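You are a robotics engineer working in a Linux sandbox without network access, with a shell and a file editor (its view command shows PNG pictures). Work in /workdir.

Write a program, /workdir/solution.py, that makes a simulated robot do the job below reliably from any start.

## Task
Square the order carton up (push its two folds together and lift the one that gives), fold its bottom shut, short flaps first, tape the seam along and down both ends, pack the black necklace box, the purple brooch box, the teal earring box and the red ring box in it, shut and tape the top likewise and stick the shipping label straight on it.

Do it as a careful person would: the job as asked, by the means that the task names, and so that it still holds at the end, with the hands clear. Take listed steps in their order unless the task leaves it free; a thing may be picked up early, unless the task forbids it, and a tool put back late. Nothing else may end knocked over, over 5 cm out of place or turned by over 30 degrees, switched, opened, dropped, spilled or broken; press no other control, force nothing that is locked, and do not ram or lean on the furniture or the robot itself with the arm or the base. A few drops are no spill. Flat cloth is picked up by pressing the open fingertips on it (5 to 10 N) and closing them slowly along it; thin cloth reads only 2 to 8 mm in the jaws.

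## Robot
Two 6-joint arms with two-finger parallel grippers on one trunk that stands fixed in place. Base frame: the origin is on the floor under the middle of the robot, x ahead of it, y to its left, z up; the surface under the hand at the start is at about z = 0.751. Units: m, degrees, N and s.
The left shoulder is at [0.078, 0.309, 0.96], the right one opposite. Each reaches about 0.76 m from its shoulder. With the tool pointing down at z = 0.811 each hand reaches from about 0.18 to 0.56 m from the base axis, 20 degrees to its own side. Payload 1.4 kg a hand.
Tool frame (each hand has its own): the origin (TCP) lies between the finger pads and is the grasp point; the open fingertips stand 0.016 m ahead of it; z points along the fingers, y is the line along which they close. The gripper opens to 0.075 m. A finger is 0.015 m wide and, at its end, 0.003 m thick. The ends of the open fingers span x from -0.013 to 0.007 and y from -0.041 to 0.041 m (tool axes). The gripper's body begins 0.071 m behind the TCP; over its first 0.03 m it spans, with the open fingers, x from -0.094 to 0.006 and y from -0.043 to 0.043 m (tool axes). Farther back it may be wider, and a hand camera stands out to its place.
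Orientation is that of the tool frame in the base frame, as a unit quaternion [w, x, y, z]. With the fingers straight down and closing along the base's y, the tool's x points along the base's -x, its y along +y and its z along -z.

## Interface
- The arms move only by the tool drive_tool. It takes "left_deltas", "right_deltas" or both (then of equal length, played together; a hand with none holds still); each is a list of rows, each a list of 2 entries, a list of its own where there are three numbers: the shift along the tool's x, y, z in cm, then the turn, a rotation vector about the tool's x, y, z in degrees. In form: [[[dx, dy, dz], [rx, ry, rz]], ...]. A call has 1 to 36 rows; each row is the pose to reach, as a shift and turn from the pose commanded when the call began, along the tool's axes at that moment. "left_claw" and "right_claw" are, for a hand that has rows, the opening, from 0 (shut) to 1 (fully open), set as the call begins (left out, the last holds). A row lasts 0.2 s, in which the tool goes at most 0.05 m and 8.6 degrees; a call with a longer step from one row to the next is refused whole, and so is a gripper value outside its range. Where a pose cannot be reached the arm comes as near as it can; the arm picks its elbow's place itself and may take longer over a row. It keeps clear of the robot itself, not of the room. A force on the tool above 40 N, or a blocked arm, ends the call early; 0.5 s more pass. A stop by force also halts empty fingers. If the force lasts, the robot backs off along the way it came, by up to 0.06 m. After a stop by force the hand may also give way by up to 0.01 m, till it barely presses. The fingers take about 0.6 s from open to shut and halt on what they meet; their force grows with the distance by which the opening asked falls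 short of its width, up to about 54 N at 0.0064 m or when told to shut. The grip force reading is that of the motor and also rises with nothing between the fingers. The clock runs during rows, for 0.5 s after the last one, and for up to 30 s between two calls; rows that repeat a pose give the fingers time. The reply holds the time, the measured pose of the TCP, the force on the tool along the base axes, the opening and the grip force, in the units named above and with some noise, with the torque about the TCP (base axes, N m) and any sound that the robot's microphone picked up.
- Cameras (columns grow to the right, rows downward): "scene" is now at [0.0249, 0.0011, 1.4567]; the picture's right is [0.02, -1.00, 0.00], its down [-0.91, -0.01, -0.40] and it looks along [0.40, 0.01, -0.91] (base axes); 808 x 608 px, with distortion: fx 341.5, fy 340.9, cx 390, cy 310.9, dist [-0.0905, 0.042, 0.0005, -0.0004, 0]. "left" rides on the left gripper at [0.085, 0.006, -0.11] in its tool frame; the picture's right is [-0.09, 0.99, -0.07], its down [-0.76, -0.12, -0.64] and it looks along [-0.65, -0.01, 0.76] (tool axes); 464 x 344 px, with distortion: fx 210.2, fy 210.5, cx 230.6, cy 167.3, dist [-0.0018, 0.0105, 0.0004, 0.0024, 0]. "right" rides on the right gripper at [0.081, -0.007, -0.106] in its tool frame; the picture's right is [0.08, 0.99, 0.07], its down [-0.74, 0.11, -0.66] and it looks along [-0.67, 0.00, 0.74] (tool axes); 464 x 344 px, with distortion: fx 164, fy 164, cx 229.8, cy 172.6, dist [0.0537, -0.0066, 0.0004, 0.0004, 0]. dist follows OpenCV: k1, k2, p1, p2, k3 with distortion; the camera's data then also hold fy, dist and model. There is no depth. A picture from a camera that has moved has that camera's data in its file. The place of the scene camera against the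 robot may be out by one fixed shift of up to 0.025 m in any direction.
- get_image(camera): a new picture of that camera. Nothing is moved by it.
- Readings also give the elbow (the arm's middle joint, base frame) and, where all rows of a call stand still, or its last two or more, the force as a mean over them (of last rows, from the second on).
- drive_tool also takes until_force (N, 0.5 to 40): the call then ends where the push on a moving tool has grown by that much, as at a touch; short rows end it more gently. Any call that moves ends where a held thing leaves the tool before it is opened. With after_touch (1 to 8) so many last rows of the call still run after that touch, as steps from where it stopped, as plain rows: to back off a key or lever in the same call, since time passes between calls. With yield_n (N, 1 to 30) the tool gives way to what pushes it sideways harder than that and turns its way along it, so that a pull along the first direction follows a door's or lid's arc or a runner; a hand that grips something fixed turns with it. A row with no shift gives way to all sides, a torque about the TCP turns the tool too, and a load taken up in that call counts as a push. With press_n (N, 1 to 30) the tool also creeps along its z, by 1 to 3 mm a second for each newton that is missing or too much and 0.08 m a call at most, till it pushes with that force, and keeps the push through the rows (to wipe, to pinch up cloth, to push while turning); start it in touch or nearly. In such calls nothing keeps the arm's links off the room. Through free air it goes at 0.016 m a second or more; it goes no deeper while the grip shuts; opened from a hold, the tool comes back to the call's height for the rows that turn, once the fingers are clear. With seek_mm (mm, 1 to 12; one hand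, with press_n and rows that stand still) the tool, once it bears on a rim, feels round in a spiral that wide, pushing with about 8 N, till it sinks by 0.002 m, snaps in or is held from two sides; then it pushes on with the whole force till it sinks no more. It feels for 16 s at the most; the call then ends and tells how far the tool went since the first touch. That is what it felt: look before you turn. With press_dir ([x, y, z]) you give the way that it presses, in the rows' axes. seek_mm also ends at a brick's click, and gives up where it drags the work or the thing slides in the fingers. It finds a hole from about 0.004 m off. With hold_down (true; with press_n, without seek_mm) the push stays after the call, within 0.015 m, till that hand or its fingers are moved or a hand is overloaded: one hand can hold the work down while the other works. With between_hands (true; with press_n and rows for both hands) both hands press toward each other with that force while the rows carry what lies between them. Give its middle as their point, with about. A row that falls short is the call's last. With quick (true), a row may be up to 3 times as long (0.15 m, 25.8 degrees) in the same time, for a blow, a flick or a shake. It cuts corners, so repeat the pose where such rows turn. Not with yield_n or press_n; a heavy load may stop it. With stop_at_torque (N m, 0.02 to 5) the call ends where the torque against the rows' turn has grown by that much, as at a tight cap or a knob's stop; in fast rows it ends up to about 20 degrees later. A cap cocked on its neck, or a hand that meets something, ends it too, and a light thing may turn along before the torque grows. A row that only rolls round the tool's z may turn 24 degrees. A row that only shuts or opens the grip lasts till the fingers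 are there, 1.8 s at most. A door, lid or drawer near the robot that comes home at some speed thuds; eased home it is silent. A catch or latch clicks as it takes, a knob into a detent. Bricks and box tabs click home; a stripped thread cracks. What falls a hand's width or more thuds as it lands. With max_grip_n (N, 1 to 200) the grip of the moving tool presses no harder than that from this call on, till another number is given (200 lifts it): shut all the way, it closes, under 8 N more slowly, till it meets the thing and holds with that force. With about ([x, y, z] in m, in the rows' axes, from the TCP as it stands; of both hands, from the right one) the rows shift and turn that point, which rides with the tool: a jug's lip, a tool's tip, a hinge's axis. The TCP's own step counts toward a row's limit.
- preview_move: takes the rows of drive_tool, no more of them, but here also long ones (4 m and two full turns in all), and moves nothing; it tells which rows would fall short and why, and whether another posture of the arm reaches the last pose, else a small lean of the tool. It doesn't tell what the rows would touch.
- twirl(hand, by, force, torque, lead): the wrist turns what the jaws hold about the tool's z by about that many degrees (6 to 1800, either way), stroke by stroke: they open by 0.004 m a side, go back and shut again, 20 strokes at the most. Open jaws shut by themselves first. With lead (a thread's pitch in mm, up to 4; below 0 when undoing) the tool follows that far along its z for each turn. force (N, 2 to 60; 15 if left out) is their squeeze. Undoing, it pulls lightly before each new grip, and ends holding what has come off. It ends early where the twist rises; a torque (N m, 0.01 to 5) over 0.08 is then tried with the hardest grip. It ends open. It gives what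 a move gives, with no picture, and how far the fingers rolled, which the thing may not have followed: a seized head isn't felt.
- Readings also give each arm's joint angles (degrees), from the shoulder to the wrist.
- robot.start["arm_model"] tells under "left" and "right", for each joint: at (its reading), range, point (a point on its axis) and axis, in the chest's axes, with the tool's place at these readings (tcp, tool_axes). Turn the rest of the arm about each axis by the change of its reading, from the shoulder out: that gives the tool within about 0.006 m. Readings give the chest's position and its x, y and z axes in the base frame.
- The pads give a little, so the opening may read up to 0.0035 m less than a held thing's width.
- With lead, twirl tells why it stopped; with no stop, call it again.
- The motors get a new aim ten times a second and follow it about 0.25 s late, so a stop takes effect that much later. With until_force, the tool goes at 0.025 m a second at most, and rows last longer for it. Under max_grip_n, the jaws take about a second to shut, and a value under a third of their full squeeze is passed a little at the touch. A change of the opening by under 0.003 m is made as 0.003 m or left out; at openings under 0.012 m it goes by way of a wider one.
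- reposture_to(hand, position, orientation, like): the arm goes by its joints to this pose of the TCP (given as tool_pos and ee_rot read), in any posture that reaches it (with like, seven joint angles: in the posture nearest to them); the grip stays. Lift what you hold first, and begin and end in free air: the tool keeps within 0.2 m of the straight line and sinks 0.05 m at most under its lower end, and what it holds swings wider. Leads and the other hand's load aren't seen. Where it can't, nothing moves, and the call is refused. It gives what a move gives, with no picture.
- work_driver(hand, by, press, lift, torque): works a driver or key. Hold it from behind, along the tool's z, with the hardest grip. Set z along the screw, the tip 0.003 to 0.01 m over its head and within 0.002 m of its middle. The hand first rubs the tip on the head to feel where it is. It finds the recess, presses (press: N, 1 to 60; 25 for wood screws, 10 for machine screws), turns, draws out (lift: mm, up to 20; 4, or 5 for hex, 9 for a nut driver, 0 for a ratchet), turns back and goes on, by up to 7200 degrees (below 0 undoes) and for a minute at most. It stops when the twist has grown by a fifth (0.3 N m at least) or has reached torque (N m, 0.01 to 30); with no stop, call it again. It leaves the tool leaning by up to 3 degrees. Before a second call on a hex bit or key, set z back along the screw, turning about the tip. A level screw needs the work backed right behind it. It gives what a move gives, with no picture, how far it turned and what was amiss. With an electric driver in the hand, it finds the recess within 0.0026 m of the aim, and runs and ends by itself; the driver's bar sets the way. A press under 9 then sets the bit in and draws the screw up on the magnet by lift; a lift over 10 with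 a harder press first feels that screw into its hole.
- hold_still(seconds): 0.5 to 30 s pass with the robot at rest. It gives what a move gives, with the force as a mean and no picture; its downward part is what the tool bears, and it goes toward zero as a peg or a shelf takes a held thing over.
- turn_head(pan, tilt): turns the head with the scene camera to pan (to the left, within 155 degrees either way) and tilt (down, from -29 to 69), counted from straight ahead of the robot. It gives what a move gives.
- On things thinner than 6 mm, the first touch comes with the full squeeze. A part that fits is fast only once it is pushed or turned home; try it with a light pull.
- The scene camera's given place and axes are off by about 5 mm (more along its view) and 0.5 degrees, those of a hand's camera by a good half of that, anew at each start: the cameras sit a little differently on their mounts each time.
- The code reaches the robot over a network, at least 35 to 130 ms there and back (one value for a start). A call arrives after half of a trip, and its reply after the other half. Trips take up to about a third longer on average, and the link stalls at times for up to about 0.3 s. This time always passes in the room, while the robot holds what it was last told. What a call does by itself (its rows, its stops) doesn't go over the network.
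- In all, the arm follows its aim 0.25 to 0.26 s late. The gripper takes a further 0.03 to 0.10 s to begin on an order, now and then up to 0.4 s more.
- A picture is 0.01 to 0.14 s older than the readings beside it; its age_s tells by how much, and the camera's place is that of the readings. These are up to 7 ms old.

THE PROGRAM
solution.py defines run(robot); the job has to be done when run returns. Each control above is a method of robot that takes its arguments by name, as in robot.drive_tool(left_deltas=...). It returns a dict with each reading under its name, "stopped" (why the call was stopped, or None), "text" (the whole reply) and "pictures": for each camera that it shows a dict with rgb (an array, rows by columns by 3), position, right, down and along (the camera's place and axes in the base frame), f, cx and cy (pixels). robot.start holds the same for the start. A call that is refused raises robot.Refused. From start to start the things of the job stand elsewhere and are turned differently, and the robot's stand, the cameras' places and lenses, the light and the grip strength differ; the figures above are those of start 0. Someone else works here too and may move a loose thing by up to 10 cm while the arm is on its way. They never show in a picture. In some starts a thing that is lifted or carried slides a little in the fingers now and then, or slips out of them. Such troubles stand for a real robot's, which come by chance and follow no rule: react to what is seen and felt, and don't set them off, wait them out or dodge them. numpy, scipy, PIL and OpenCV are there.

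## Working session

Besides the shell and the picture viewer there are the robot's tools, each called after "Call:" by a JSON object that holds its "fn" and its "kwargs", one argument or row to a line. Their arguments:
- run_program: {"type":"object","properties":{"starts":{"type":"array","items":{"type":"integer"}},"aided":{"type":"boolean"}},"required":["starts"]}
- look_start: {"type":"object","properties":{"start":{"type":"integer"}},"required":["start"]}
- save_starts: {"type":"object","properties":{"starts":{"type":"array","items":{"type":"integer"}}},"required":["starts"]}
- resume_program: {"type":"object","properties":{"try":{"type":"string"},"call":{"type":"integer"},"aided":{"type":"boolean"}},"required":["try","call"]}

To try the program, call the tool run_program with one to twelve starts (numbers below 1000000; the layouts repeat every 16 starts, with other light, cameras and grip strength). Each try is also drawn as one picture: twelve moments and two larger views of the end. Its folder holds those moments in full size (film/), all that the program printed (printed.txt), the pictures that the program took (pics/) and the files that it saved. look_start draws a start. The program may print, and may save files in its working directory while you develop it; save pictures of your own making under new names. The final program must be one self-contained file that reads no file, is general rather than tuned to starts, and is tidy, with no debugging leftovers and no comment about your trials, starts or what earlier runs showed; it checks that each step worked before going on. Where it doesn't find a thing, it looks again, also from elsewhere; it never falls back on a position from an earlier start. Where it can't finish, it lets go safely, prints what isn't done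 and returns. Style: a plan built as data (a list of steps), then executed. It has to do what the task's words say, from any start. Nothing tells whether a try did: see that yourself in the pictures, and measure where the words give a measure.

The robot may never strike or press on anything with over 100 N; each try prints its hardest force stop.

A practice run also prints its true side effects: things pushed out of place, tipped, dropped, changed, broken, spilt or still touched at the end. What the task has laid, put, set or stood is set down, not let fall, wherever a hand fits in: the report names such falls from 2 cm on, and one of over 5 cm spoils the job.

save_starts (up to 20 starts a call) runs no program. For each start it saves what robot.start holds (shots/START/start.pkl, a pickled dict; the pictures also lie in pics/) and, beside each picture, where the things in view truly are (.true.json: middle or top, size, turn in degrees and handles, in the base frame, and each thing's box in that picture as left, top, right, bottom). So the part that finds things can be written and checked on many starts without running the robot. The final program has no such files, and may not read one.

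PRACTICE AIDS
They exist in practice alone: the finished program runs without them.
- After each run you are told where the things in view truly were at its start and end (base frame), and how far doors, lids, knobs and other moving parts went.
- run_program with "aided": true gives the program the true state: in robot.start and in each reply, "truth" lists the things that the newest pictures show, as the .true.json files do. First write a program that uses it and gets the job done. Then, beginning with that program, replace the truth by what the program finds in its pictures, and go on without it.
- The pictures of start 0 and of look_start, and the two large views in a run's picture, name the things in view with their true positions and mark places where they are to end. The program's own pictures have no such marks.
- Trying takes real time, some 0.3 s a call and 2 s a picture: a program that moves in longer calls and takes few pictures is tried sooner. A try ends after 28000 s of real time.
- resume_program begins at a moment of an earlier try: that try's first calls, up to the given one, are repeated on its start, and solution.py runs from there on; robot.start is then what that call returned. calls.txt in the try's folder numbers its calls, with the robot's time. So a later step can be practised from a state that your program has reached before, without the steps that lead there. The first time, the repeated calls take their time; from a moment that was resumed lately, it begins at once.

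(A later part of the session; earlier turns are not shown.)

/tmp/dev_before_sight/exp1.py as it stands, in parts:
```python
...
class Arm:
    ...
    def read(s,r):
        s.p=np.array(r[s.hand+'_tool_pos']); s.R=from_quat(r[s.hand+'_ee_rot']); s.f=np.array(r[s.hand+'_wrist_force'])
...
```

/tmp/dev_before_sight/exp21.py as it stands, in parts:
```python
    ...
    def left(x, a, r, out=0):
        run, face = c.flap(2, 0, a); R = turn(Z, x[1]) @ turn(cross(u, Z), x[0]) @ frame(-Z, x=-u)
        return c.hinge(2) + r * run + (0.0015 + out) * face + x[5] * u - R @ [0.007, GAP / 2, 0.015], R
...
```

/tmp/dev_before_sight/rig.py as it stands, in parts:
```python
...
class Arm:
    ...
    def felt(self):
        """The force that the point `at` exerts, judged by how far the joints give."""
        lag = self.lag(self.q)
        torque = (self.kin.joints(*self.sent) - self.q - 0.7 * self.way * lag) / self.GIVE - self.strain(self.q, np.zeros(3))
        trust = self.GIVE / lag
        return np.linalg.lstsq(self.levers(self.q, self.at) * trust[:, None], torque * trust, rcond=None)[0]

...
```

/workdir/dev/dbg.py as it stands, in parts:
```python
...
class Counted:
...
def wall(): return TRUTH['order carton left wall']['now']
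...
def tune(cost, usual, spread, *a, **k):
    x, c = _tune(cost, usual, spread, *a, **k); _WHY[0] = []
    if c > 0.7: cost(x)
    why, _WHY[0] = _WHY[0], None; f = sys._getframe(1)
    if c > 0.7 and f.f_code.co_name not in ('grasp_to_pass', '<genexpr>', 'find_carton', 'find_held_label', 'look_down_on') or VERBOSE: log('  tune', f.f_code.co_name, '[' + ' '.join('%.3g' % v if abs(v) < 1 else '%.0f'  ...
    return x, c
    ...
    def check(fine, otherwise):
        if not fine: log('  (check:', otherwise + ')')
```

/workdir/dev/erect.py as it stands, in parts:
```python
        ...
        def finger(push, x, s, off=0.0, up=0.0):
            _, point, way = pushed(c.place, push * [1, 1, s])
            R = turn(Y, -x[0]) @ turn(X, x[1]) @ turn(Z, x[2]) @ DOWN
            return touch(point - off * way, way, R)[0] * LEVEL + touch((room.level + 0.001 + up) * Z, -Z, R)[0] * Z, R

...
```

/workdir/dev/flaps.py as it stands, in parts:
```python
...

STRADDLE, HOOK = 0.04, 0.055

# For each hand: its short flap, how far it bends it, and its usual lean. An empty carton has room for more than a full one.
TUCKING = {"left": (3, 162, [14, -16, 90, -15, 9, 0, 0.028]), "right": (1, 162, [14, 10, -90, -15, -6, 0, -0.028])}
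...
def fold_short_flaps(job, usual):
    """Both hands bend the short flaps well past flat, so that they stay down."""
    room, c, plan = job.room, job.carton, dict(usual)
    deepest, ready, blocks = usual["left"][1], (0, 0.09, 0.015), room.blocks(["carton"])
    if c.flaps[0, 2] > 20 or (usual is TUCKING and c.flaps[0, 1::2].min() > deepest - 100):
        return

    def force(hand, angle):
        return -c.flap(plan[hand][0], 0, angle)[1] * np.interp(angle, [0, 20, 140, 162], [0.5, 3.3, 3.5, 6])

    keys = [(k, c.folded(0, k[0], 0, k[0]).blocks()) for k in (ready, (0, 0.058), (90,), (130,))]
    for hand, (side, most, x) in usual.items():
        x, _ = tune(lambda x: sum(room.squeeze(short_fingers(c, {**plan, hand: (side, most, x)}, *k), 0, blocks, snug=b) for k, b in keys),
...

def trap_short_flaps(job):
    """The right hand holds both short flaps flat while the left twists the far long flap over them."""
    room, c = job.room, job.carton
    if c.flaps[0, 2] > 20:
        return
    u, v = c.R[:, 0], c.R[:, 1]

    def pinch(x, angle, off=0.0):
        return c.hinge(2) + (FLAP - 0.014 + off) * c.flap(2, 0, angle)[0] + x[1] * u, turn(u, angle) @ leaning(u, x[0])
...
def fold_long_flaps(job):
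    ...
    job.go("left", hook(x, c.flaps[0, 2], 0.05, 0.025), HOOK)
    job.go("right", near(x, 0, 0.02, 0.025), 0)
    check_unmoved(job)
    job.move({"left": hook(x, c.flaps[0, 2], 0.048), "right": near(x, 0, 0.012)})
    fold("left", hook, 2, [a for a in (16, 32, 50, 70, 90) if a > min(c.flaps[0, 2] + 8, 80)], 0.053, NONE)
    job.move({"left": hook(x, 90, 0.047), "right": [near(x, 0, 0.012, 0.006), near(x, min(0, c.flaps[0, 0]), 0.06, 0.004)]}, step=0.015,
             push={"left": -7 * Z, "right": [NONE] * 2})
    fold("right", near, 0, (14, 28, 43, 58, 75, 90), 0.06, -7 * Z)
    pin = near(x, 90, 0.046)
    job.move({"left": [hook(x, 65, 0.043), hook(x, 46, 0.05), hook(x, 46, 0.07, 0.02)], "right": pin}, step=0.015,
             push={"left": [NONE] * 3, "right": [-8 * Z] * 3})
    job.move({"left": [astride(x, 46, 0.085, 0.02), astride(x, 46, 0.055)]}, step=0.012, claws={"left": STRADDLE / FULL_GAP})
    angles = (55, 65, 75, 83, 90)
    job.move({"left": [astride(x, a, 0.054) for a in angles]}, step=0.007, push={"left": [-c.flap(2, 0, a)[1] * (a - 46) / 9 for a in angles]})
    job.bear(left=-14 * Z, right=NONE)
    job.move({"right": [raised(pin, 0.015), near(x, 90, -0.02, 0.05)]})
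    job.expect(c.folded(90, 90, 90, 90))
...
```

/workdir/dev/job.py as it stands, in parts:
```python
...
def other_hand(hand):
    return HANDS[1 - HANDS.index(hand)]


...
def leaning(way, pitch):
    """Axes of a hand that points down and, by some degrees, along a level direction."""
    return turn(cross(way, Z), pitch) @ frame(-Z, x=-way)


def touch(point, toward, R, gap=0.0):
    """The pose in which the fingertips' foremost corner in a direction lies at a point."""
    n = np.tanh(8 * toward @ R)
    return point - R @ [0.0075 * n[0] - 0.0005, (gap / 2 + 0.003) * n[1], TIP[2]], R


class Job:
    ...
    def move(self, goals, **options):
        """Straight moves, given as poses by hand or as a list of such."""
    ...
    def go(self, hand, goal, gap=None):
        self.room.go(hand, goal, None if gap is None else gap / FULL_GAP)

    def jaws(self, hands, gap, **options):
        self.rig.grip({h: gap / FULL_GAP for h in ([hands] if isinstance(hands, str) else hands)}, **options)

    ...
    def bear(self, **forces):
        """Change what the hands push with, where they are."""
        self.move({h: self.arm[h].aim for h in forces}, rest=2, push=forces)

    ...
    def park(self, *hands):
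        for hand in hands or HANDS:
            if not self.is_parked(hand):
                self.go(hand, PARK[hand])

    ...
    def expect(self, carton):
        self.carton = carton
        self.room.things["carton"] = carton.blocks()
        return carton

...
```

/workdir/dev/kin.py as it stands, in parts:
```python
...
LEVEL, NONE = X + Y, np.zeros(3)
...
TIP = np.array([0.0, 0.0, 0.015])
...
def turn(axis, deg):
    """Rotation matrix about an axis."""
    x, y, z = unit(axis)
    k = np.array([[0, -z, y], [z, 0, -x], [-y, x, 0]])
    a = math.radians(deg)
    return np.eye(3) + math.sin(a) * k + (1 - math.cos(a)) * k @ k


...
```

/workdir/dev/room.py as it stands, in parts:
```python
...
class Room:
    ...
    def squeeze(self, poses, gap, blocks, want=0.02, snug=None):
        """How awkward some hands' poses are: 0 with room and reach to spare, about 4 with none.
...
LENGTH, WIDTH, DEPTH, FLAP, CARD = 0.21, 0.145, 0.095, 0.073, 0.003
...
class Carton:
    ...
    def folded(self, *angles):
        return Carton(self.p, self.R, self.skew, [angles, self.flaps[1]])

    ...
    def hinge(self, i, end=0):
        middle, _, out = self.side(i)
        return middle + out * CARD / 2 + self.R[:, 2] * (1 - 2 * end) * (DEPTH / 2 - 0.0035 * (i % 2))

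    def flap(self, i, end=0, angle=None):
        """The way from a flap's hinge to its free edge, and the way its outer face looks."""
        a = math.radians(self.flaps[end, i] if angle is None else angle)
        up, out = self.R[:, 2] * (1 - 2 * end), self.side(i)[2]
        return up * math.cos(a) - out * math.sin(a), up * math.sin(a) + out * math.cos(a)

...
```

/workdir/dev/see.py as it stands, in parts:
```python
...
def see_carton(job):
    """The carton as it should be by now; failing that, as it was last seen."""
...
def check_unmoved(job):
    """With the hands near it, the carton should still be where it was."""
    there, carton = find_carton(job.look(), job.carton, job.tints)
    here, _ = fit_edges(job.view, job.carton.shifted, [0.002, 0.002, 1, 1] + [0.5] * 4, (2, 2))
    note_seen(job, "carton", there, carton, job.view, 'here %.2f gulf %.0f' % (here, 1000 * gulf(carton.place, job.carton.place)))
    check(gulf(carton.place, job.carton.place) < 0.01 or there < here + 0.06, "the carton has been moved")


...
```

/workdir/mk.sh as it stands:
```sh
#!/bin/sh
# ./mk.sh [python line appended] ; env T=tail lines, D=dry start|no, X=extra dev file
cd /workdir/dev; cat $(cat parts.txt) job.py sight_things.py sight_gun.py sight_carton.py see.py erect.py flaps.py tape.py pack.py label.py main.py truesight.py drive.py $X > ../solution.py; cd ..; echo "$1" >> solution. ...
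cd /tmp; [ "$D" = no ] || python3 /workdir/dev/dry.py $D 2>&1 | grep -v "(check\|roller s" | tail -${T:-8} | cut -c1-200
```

Call:
{"fn": "resume_program", "kwargs": {
  "try": "069_start41",
  "call": 375,
  "aided": true
}}

```text
start 41: the program ran to its end; ended at 675 s after 35 calls; force stops 0; side effects: none; picture: runs/071_start41/film.png
truly, at the start (base frame, m): black necklace box middle [0.378, 0.259, 0.759], turned -107.0 degrees; order carton inside top [0.454, -0.065, 0.82], turned -124.0 degrees; purple brooch box middle [0.32, 0.173, 0.761], turned -134.0 degrees; teal earring box middle [0.445, 0.169, 0.76], turned -94.0 degrees; red ring box middle [0.499, 0.29, 0.765], turned -102.0 degrees; shipping label middle [0.582, 0.181, 0.82], turned -88.0 degrees; order carton back bottom flap middle [0.339, -0.162, 0.755], turned to 0.0 degrees (shut 90.0, open 0.0); order carton right bottom flap middle [0.324, -0.191, 0.749], turned to -0.0 degrees (shut 90.0, open 0.0); order carton front bottom flap middle [0.419, -0.041, 0.746], turned to 0.0 degrees (shut 90.0, open 0.0); order carton left bottom flap middle [0.44, -0.016, 0.752], turned to 0.0 degrees (shut 90.0, open 0.0); order carton back wall middle [0.409, -0.209, 0.755], turned to 178.0 degrees (shut 90.0, open 0.0); order carton left wall middle [0.507, -0.061, 0.752], turned to 2.0 degrees (shut 90.0, open 0.0); order carton back top flap middle [0.479, -0.255, 0.755], turned to 0.0 degrees (shut 90.0, open 0.0); order carton front top flap middle [0.559, -0.135, 0.746], turned to 0.0 degrees (shut 90.0, open 0.0); order carton left top flap middle [0.575, -0.106, 0.752], turned to 0.0 degrees (shut 90.0, open 0.0); label feeder middle [0.608, 0.182, 0.782],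 turned -88.0 degrees
truly, at the end (base frame, m): shipping label middle [0.582, 0.181, 0.82], turned -88.0 degrees
truly, parts that move: order carton back bottom flap turns from 90 (shut) to 0 (open) degrees: 0 at the start, 0 to 90.2 on the way, 90.1 at the end; order carton right bottom flap turns from 90 (shut) to 0 (open) degrees: -0 at the start, -0 to -0 on the way, -0 at the end; order carton front bottom flap turns from 90 (shut) to 0 (open) degrees: 0 at the start, 0 to 90.2 on the way, 90.2 at the end; order carton left bottom flap turns from 90 (shut) to 0 (open) degrees: 0 at the start, 0 to 89.9 on the way, 89.8 at the end; order carton back wall turns from 90 (shut) to 0 (open) degrees: 178 at the start, 92.6 to 178 on the way, 92.6 at the end; order carton left wall turns from 90 (shut) to 0 (open) degrees: 2 at the start, 2 to 87.4 on the way, 87.3 at the end; order carton back top flap turns from 90 (shut) to 0 (open) degrees: 0 at the start, -1.2 to 68.6 on the way, 26.7 at the end; order carton front top flap turns from 90 (shut) to 0 (open) degrees: 0 at the start, 0 to 0.8 on the way, 0.4 at the end
TROUBLE 8 trap_short_flaps a move was stopped (out of reach) #403
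GIVEN UP 8
```

```bash
cd /workdir && ./lg 71/41 "8 1" 66 175 | grep -v PIC | sed 's/ g0.0//g; s/ t=[0-9]*//'
```

```text
>> 8 1 fold_short_flaps
 tune fold_short_flaps [41 -3 4 -5 -0.411 0.054 0.004] 3.4 0:rm8 3:rsnug2@137
#376 l[351 -105 939] e[1 -3 8] f[1 -1 -2] C[0.398,-0.25,0.794] y133 t90 fbf=90 ftf=1 kbf=90 ktf=-1.2 kw=93 label[0.582,0.181,0.82] y-88 t0 lbf=90 rtf=1 rw=87
#377 r[511 -316 933] e[-5 1 -1] f[0 0 1] gun[0.557,-0.396,0.774] y44 t0 lw=87
 SEE carton s 0.56 [449 -199] y-46 sk93 [1 1 -2 0] ERR [3 -3 0] 0.2 sk1 [0 1 -1 -1] here 0.55 gulf 1
#379 l[357 -111 895] e[-4 1 -4] f[0 0 0] r[506 -307 902] e[1 0 -1] f[0 0 0]
#380 l[365 -116 895] e[-3 2 -3] f[1 -1 -1] r[497 -299 901] e[-3 0 -2] f[-1 1 0] ltf=8 rtf=10
#381 l[368 -117 888] e[-6 7 -7] f[3 -2 -1] r[495 -292 901] e[-1 -3 -1] f[-1 3 -3] ltf=15 rtf=15
#382 l[374 -123 882] e[-6 7 -8] f[3 -3 -2] r[494 -286 897] e[2 -5 -2] f[-2 3 -3] ltf=20 rtf=28
#383 l[382 -131 875] e[-5 6 -9] f[4 -4 -2] r[488 -277 892] e[2 -4 -2] f[-1 4 -4] ltf=34 rtf=47
#384 l[398 -145 876] e[-3 3 -4] f[4 -3 -3] r[480 -268 877] e[1 0 -5] f[-1 3 -3] C[0.401,-0.251,0.794] y134 t90 ltf=60 rtf=60
#385 l[396 -148 816] e[1 -2 1] f[-2 2 -3] r[483 -266 823] e[5 -3 4] f[2 -1 -4] ftf=0 ltf=129 rtf=137
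#386 l[407 -158 833] e[4 -6 6] f[0 1 0] r[477 -260 830] e[2 0 2] f[1 0 -2] ltf=117 rtf=113
#387 l[350 -102 930] e[1 0 -1] f[0 0 0] r[516 -316 934] e[-1 1 -1] f[0 0 1] ltf=68 rtf=72
#388 l[322 415 1015] e[0 -2 0] f[0 0 0]
#389 r[254 -517 1023] e[-1 -1 1] f[0 0 -1]
 SEE carton s 0.63 [451 -199] y-46 sk93 [1 69 -2 72] ERR [2 -1 -1] 0.1 sk1 [0 1 0 0]
>> 8 2 trap_short_flaps
 tune trap_short_flaps [74 -0.088 0.007 16] 4.7 3:lm6,l>robot2
#391 l[438 -81 941] e[-2 0 -2] f[1 -1 -1] g34.0
 SEE carton s 0.62 [450 -199] y-46 sk93 [1 69 -2 72] ERR [2 -1 0] 0.2 sk1 [1 1 -1 0] here 0.63 gulf 0
#393 l[438 -82 897] e[-2 -1 0] f[0 0 0] g34.0
#394 l[437 -83 897] e[-3 -2 0] f[1 -1 0] g2.2 C[0.398,-0.254,0.794] y134 t90 ktf=1
#395 r[407 -155 935] e[-1 1 0] f[0 0 0]
#396 r[414 -160 867] e[-2 -1 20] f[1 3 -7] ltf=76 rtf=75
#397 r[416 -163 839] e[0 -4 -7] f[0 1 -5] ltf=103 rtf=105
#398 l[415 -105 888] e[-1 -2 1] f[-1 1 -3] g2.2 C[0.398,-0.255,0.794] y134 t90 ktf=34 ltf=104 rtf=107
#399 r[410 -155 935] e[2 1 1] f[0 0 0] C[0.402,-0.253,0.794] y135 t90 ltf=81 rtf=88
#400 r[259 -517 1023] e[3 0 2] f[0 0 0]
#401 l[400 -120 861] e[2 2 13] f[-4 3 6] g1.9 left hand out of reach, approached as far as the arm can: row 9 (row 9: the arm would meet the robot's body; short by 0.006
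#402 l[399 -119 862] e[1 0 2] f[0 0 0] g1.9
#403 r[257 -519 1024] e[0 0 0] f[0 0 0]
TROUBLE trap_short_flaps a move was stopped (out of reach) [2106, 1295] job.move({"left": [pinch(x, a) for a in (42, 51, 60, 70, 80)]})
>> 8 - let_go
#405 l[400 -119 862] e[1 0 3] f[0 0 0] g2.2
#406 l[400 -118 861] e[1 1 2] f[0 0 -1] g17.3 ktf=62 ltf=86
#407 l[400 -117 905] e[1 3 -4] f[-1 0 0] g17.0 C[0.397,-0.261,0.794] y137 t90 ktf=31 ltf=80 rtf=88
#408 l[323 419 1014] e[2 1 -1] f[0 0 1] g17.0 ktf=27 ltf=79
#409 l[33 540 1573] e[2 -1 -2] f[-1 1 1] g17.0 r[4 -511 1604] e[3 -1 1] f[0 1 0]
```

```bash
cd /workdir
python3 - <<'EOF'
f='/workdir/dev/flaps.py'; s=open(f).read()
i=s.index('def trap_short_flaps')
s=s[:i]+'''def on_flap(c, side, along, angle, r, off=0.0):
    run, face = c.flap(side, 0, angle)
    return c.hinge(side) + r * run + (CARD / 2 + off) * face + along * c.R[:, 0]


def near_finger(c, x, angle, *where):
    """The right hand's pose with a fingertip on the near long flap."""
    u = c.R[:, 0]
    return touch(on_flap(c, 0, -0.005, angle, *where), -c.flap(0, 0, angle)[1], turn(u, x[0]) @ turn(Z, x[1]) @ leaning(u, x[2]))


def push_over(job, hand, finger, side, angles, reach, backing):
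    """One hand pushes a long flap over, as hard as it turns out to need, while the other backs the carton."""
    c, more, other = job.carton, NONE, other_hand(hand)
    for angle in (a for a in angles if a > min(c.flaps[0, side] + 8, 80)):
        force = more - np.clip((angle - c.flaps[0, side]) / (3 + 2 * side), 0, 5) * c.flap(side, 0, angle)[1]
        job.move({hand: finger(angle, reach - angle / 6500), other: job.arm[other].aim}, step=0.007,
                 push={hand: force, other: backing - 0.8 * (force @ c.R[:, 1]) * c.R[:, 1]})
        more = np.clip(more + job.arm[hand].felt - force, -2.5, 2.5)


def trap_short_flaps(job):
    """The right hand holds both short flaps flat while the left twists the far long flap over them.

    Then the right hand creases the near long flap, so that it keeps them down by itself.
    """
    room, c = job.room, job.carton
    if c.flaps[0, ::2].max() > 20:
        return
    u, v, near = c.R[:, 0], c.R[:, 1], partial(near_finger, c)

    def pinch(x, angle, off=0.0):
        return c.hinge(2) + (FLAP - 0.014 + off) * c.flap(2, 0, angle)[0] + x[1] * u, turn(u, angle) @ leaning(u, x[0])

    def bar(x, up):
        high = max(0, up - 0.04)
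        R = turn(u, x[3] + 250 * high) @ leaning(u, 600 * high - 35)
        return c.p + (DEPTH / 2 - 0.008 + up) * Z - 0.054 * u + x[2] * v - R @ [-0.008, 0, TIP[2]], R

    blocks, near_flap = room.blocks(["carton"]), c.blocks()[4:5]
    x, _ = tune(lambda x: sum(room.squeeze({"left": pinch(x, a, off), "right": bar(x, up)}, 0, blocks, snug=near_flap)
                              for a, off, up in ((0, 0.045, 0.09), (0, 0, 0.04), (34, 0, 0))) + room.squeeze({"left": pinch(x, 48)}, 0, blocks),
                [78, -0.08, 0, 14], [5, 0.003, 0.004, 4], 4, 15)
    y, _ = tune(lambda y: sum(room.squeeze({"left": pinch(x, 48), "right": near(y, *k)}, 0, blocks) for k in ((0, 0.06, 0.025), (90, 0.046))),
                [42, 0, -8], [6, 15, 10], 4, 12)
    job.go("left", pinch(x, 0, 0.045), 0.034)
    check_unmoved(job)
    job.move({"left": pinch(x, 0)})
    job.pinch("left")
    job.go("right", bar(x, 0.09), 0)
    job.move({"right": [bar(x, 0.04), bar(x, 0)]}, step=0.01, push={"right": [NONE, -2 * Z]})
    job.bear(right=np.clip(job.arm["right"].felt[2], -5.5, -1) * Z)
    job.move({"left": [pinch(x, a) for a in (5, 10, 15, 20, 27, 34)]}, push={"left": -4 * Z})
    job.move({"right": [bar(x, 0.04), bar(x, 0.09)]}, push={"right": [NONE] * 2})
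    job.expect(c.folded(0, 85, 34, 85))
    job.go("right", near(y, 0, 0.06, 0.025))
    job.move({"left": pinch(x, 48), "right": near(y, 0, 0.06, 0.004)}, step=0.007)
    push_over(job, "right", partial(near, y), 0, NEAR_ANGLES, 0.06, -4 * Z)
    job.move({"left": pinch(x, 48), "right": [near(y, 70, 0.05), near(y, 50, 0.055), near(y, 35, 0.06, 0.02)]}, step=0.015,
             push={"left": [-4 * Z] * 3, "right": [NONE] * 3})
    job.move({"left": [pinch(x, 30), pinch(x, 13)]}, step=0.008, push={"left": NONE})
    job.jaws("left", 0.025)
    job.move({"left": pinch(x, 13, 0.04)})
    job.expect(c.folded(52, 87, 12, 87))
    job.park("right", "left")
    check(see_carton(job).flaps[0, 0] > 20, "the near long flap does not hold the short ones down")


def fold_long_flaps(job):
    """Fold both long flaps flat. The left hand ends up holding them, a finger on each.

    While the near flap is pushed over, the left hand has one finger on the far flap and one behind the far wall.
    """
    room, c = job.room, job.carton
    u, near, bent = c.R[:, 0], partial(near_finger, c), c.flaps[0, 0] * (c.flaps[0, 0] > 10)

    def hook(x, *where):
        R = turn(u, -28) @ leaning(u, x[3])
        return on_flap(c, 2, -0.005, *where) - R @ [0.007, -HOOK / 2, TIP[2]], R

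    def astride(x, *where):
        R = turn(Z, x[5]) @ leaning(u, x[4])
        return on_flap(c, 2, -0.048, *where) - R @ [0.007, STRADDLE / 2, TIP[2]], R

    blocks = room.blocks(["carton"])
    keys = [(left, a, b, c.folded(a[0], 90, b[0], 90).blocks()) for left, a, b in (
        (hook, (0, -0.008, 0.02), (30, 0.05, 0.02)), (hook, (0, 0.06), (90, 0.04)), (hook, (90, 0.046), (90, 0.046)),
        (astride, (90, 0.046), (46, 0.085, 0.02)), (astride, (90, 0.046), (90, 0.054)))]
    x, _ = tune(lambda x: sum(room.squeeze({"left": left(x, *b), "right": near(x, *a)}, {"left": HOOK if left is hook else STRADDLE, "right": 0},
                                           blocks, snug=shape) for left, a, b, shape in keys),
                [42, 0, -8, 50, 52, -5], [8, 15, 10, 10, 10, 10], 5, 20)
    job.go("left", hook(x, c.flaps[0, 2], 0.05, 0.025), HOOK)
    job.go("right", near(x, 0, 0, 0.025), 0)
    check_unmoved(job)
    job.move({"left": hook(x, c.flaps[0, 2], 0.048), "right": near(x, 0, -0.008)})
    push_over(job, "left", partial(hook, x), 2, (16, 32, 50, 70, 90), 0.053, NONE)
    job.move({"left": hook(x, 90, 0.047), "right": [near(x, 0, -0.008, 0.006), near(x, 0, 0.02, 0.006), near(x, bent, 0.06 - bent / 6500, 0.006)]},
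             step=0.015, push={"left": [-7 * Z] * 3, "right": [NONE] * 3})
    push_over(job, "right", partial(near, x), 0, NEAR_ANGLES, 0.06, -7 * Z)
'''+s[s.index('    pin = near(x, 90, 0.046)'):]
s=s.replace('STRADDLE, HOOK = 0.04, 0.055\n','STRADDLE, HOOK = 0.04, 0.055\nNEAR_ANGLES = (14, 28, 43, 58, 75, 90)\n')
s=s.replace('if c.flaps[0, 2] > 20 or (usual','if c.flaps[0, ::2].max() > 20 or (usual')
open(f,'w').write(s)
EOF
grep CHECKPOINT runs/071_start41/log.txt; ./mk.sh "RESUME=((71,41),390); UNTIL=(8,4); TRIES=1; BYE=1"
```

```text
CHECKPOINT fold_short_flaps 4.4 s 390
>> 8 2 trap_short_flaps
>> 8 3 fold_long_flaps
dry ok: 40 calls, 67 s
```

Call:
{"fn": "resume_program", "kwargs": {
  "try": "071_start41",
  "call": 390,
  "aided": true
}}

```text
start 41: the program ran to its end; ended at 717 s after 45 calls; force stops 0; side effects: none; picture: runs/072_start41/film.png
truly, at the start (base frame, m): black necklace box middle [0.378, 0.259, 0.759], turned -107.0 degrees; order carton inside top [0.454, -0.065, 0.82], turned -124.0 degrees; purple brooch box middle [0.32, 0.173, 0.761], turned -134.0 degrees; teal earring box middle [0.445, 0.169, 0.76], turned -94.0 degrees; red ring box middle [0.499, 0.29, 0.765], turned -102.0 degrees; shipping label middle [0.582, 0.181, 0.82], turned -88.0 degrees; order carton back bottom flap middle [0.339, -0.162, 0.755], turned to 0.0 degrees (shut 90.0, open 0.0); order carton right bottom flap middle [0.324, -0.191, 0.749], turned to -0.0 degrees (shut 90.0, open 0.0); order carton front bottom flap middle [0.419, -0.041, 0.746], turned to 0.0 degrees (shut 90.0, open 0.0); order carton left bottom flap middle [0.44, -0.016, 0.752], turned to 0.0 degrees (shut 90.0, open 0.0); order carton back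 wall middle [0.409, -0.209, 0.755], turned to 178.0 degrees (shut 90.0, open 0.0); order carton left wall middle [0.507, -0.061, 0.752], turned to 2.0 degrees (shut 90.0, open 0.0); order carton back top flap middle [0.479, -0.255, 0.755], turned to 0.0 degrees (shut 90.0, open 0.0); order carton front top flap middle [0.559, -0.135, 0.746], turned to 0.0 degrees (shut 90.0, open 0.0); order carton left top flap middle [0.575, -0.106, 0.752], turned to 0.0 degrees (shut 90.0, open 0.0); label feeder middle [0.608, 0.182, 0.782], turned -88.0 degrees
truly, at the end (base frame, m): shipping label middle [0.582, 0.181, 0.82], turned -88.0 degrees
truly, parts that move: order carton back bottom flap turns from 90 (shut) to 0 (open) degrees: 0 at the start, 0 to 90.2 on the way, 90.2 at the end; order carton right bottom flap turns from 90 (shut) to 0 (open) degrees: -0 at the start, -0 to -0 on the way, -0 at the end; order carton front bottom flap turns from 90 (shut) to 0 (open) degrees: 0 at the start, 0 to 90.2 on the way, 90.2 at the end; order carton left bottom flap turns from 90 (shut) to 0 (open) degrees: 0 at the start, 0 to 89.9 on the way, 89.7 at the end; order carton back wall turns from 90 (shut) to 0 (open) degrees: 178 at the start, 90.9 to 178 on the way, 91 at the end; order carton left wall turns from 90 (shut) to 0 (open) degrees: 2 at the start, 2 to 89.1 on the way, 89 at the end; order carton back top flap turns from 90 (shut) to 0 (open) degrees: 0 at the start, -1.2 to 90.3 on the way, 90 at the end; order carton front top flap turns from 90 (shut) to 0 (open) degrees: 0 at the start, 0 to 90.3 on the way, 90.3 at the end
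```

```bash
cd /workdir && ./lg 72/41 "8 2" 66 195 | grep -v PIC | sed 's/ g0.0//g; s/ t=[0-9]*//; s/ t90//' | tail -n +9; grep CHECKPOINT runs/069_start40/log.txt | grep fold_short
```

```text
#398 l[419 -109 888] e[-2 -1 1] f[0 1 -3] g2.2 C[0.398,-0.255,0.794] y134 ktf=34 ltf=106 rtf=108
#399 r[410 -154 934] e[2 1 0] f[0 0 1] C[0.402,-0.253,0.794] y135 ltf=81 rtf=88
#400 r[367 -275 907] e[0 -1 -1] f[0 0 0]
#401 l[411 -116 879] e[-1 0 1] f[1 -1 -4] g2.2 r[382 -260 907] e[0 -1 -1] f[0 0 0] C[0.401,-0.254,0.794] y134 ktf=48 ltf=85 rtf=89
#402 l[411 -116 879] e[-1 -1 1] f[-1 -4 -4] g2.2 r[391 -250 903] e[-3 -3 -1] f[5 5 -3] C[0.403,-0.252,0.794] y135 ftf=8 ktf=49 lw=88
#403 l[411 -116 878] e[-1 -1 0] f[-3 -5 -4] g2.2 r[401 -242 893] e[-2 -4 -5] f[7 7 -4] C[0.404,-0.25,0.794] y136 ftf=23 ktf=50 ltf=86 rtf=88
#404 l[412 -116 878] e[-1 0 0] f[-3 -5 -5] g2.2 r[412 -231 883] e[1 -1 -6] f[4 4 -2] C[0.404,-0.249,0.794] y136 ftf=46 ltf=88 lw=89
#405 l[411 -116 878] e[-1 -1 0] f[-1 -4 -5] g2.2 r[417 -226 876] e[-2 -3 -4] f[4 4 -3] ftf=60
#406 l[411 -116 878] e[-1 -1 0] f[-1 -4 -5] g2.2 r[424 -219 866] e[2 1 0] f[3 3 -3] ftf=75 ltf=89
#407 l[412 -115 878] e[0 0 0] f[0 -3 -5] g2.2 r[426 -218 858] e[4 2 5] f[1 1 -3] ftf=84 rtf=89
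#408 l[413 -115 878] e[0 1 0] f[1 -1 -4] g2.2 r[397 -243 909] e[0 0 -1] f[0 -1 1] ftf=41 ltf=88 rtf=88
#409 l[436 -94 896] e[1 1 0] f[3 -3 -2] g2.2 C[0.403,-0.249,0.794] y135 ftf=40 ktf=15 rtf=84
#410 l[435 -94 895] e[1 1 -1] f[0 -1 -1] g25.1 ktf=17
#411 l[427 -101 932] e[-1 -1 -3] f[0 0 0] g25.1
#412 r[256 -517 1023] e[1 0 1] f[0 0 0]
#413 l[323 416 1014] e[1 -1 -1] f[0 0 2] g25.1
 SEE carton s 0.60 [451 -198] y-45 sk93 [45 87 13 87] ERR [1 -3 -1] -0.1 sk2 [4 -1 -4 2]
>> 8 3 fold_long_flaps
#415 l[525 -102 893] e[0 -1 -1] f[0 0 1] g55.1
#416 r[368 -274 846] e[-1 1 -2] f[0 0 0]
 SEE carton s 0.65 [452 -197] y-45 sk93 [42 87 14 87] ERR [1 -2 0] 0.3 sk1 [2 -1 -3 2] here 0.64 gulf 1
#418 l[510 -119 885] e[3 0 -1] f[0 -1 0] g55.1 r[385 -256 839] e[-2 1 -1] f[0 0 0] C[0.403,-0.25,0.794] y135 ktf=18 ltf=87
#419 l[504 -126 882] e[6 3 2] f[-2 -3 -3] g54.8 r[387 -256 838] e[0 1 -2] f[1 1 1] ktf=27 rtf=85
#420 l[483 -141 865] e[-8 -6 -3] f[-2 -2 -4] g55.1 r[387 -256 839] e[0 1 -1] f[2 2 1] ktf=62 rtf=88
#421 l[481 -141 852] e[-6 -2 -3] f[0 -2 -5] g55.1 r[387 -257 838] e[0 1 -2] f[1 0 0] ktf=77 ltf=89 rtf=89
#422 l[484 -138 840] e[-2 1 0] f[2 -2 -7] g55.4 r[388 -258 839] e[0 -1 -1] f[0 0 0] ktf=90 ltf=90 rtf=90
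#423 l[482 -141 841] e[1 4 1] f[1 -3 -10] g55.4 r[411 -232 892] e[0 0 0] f[0 0 0]
#424 l[480 -143 841] e[-1 2 2] f[0 -4 -9] g55.1 r[420 -223 876] e[0 0 -3] f[1 1 -2] ftf=62
#425 l[481 -142 841] e[0 3 1] f[1 -3 -9] g55.1 r[424 -220 866] e[0 0 0] f[1 1 -4] ftf=76
#426 l[481 -142 841] e[0 3 1] f[1 -2 -9] g55.4 r[425 -220 854] e[1 0 1] f[0 0 -4] ftf=88
#427 l[488 -137 901] e[-2 0 -2] f[0 1 0] g55.1 r[425 -220 853] e[1 1 0] f[-1 -1 -8] ftf=90 ktf=52
#428 l[417 -144 892] e[-2 -2 0] f[1 -1 -1] g40.2
#429 l[408 -154 857] e[0 -2 3] f[1 -1 -6] g40.2 ktf=89
#430 l[406 -156 857] e[-2 -4 3] f[0 0 -15] g40.2 r[424 -219 852] e[0 1 -1] f[0 -1 0] ktf=90
#431 r[377 -267 903] e[0 0 0] f[0 0 1]
#432 r[255 -516 1023] e[-1 1 1] f[0 0 0]
 SEE carton s 0.61 [452 -198] y-44 sk91 [90 90 90 90] ERR [1 -2 0] 0.6 sk0 [0 0 0 0]
#434 l[20 611 1478] e[-11 69 -97] f[-1 0 0] g40.2 r[2 -508 1605] e[2 2 1] f[0 0 0] C[0.404,-0.246,0.794] y134
CHECKPOINT fold_short_flaps 4.6 s 115
CHECKPOINT fold_short_flaps 4.5 s 364
CHECKPOINT fold_short_flaps 0.0 s 446
```

```bash
cd /workdir && T=3 ./mk.sh
```

```text
>> 10 - is_gun_home
ALL DONE
dry ok: 358 calls, 625 s
```

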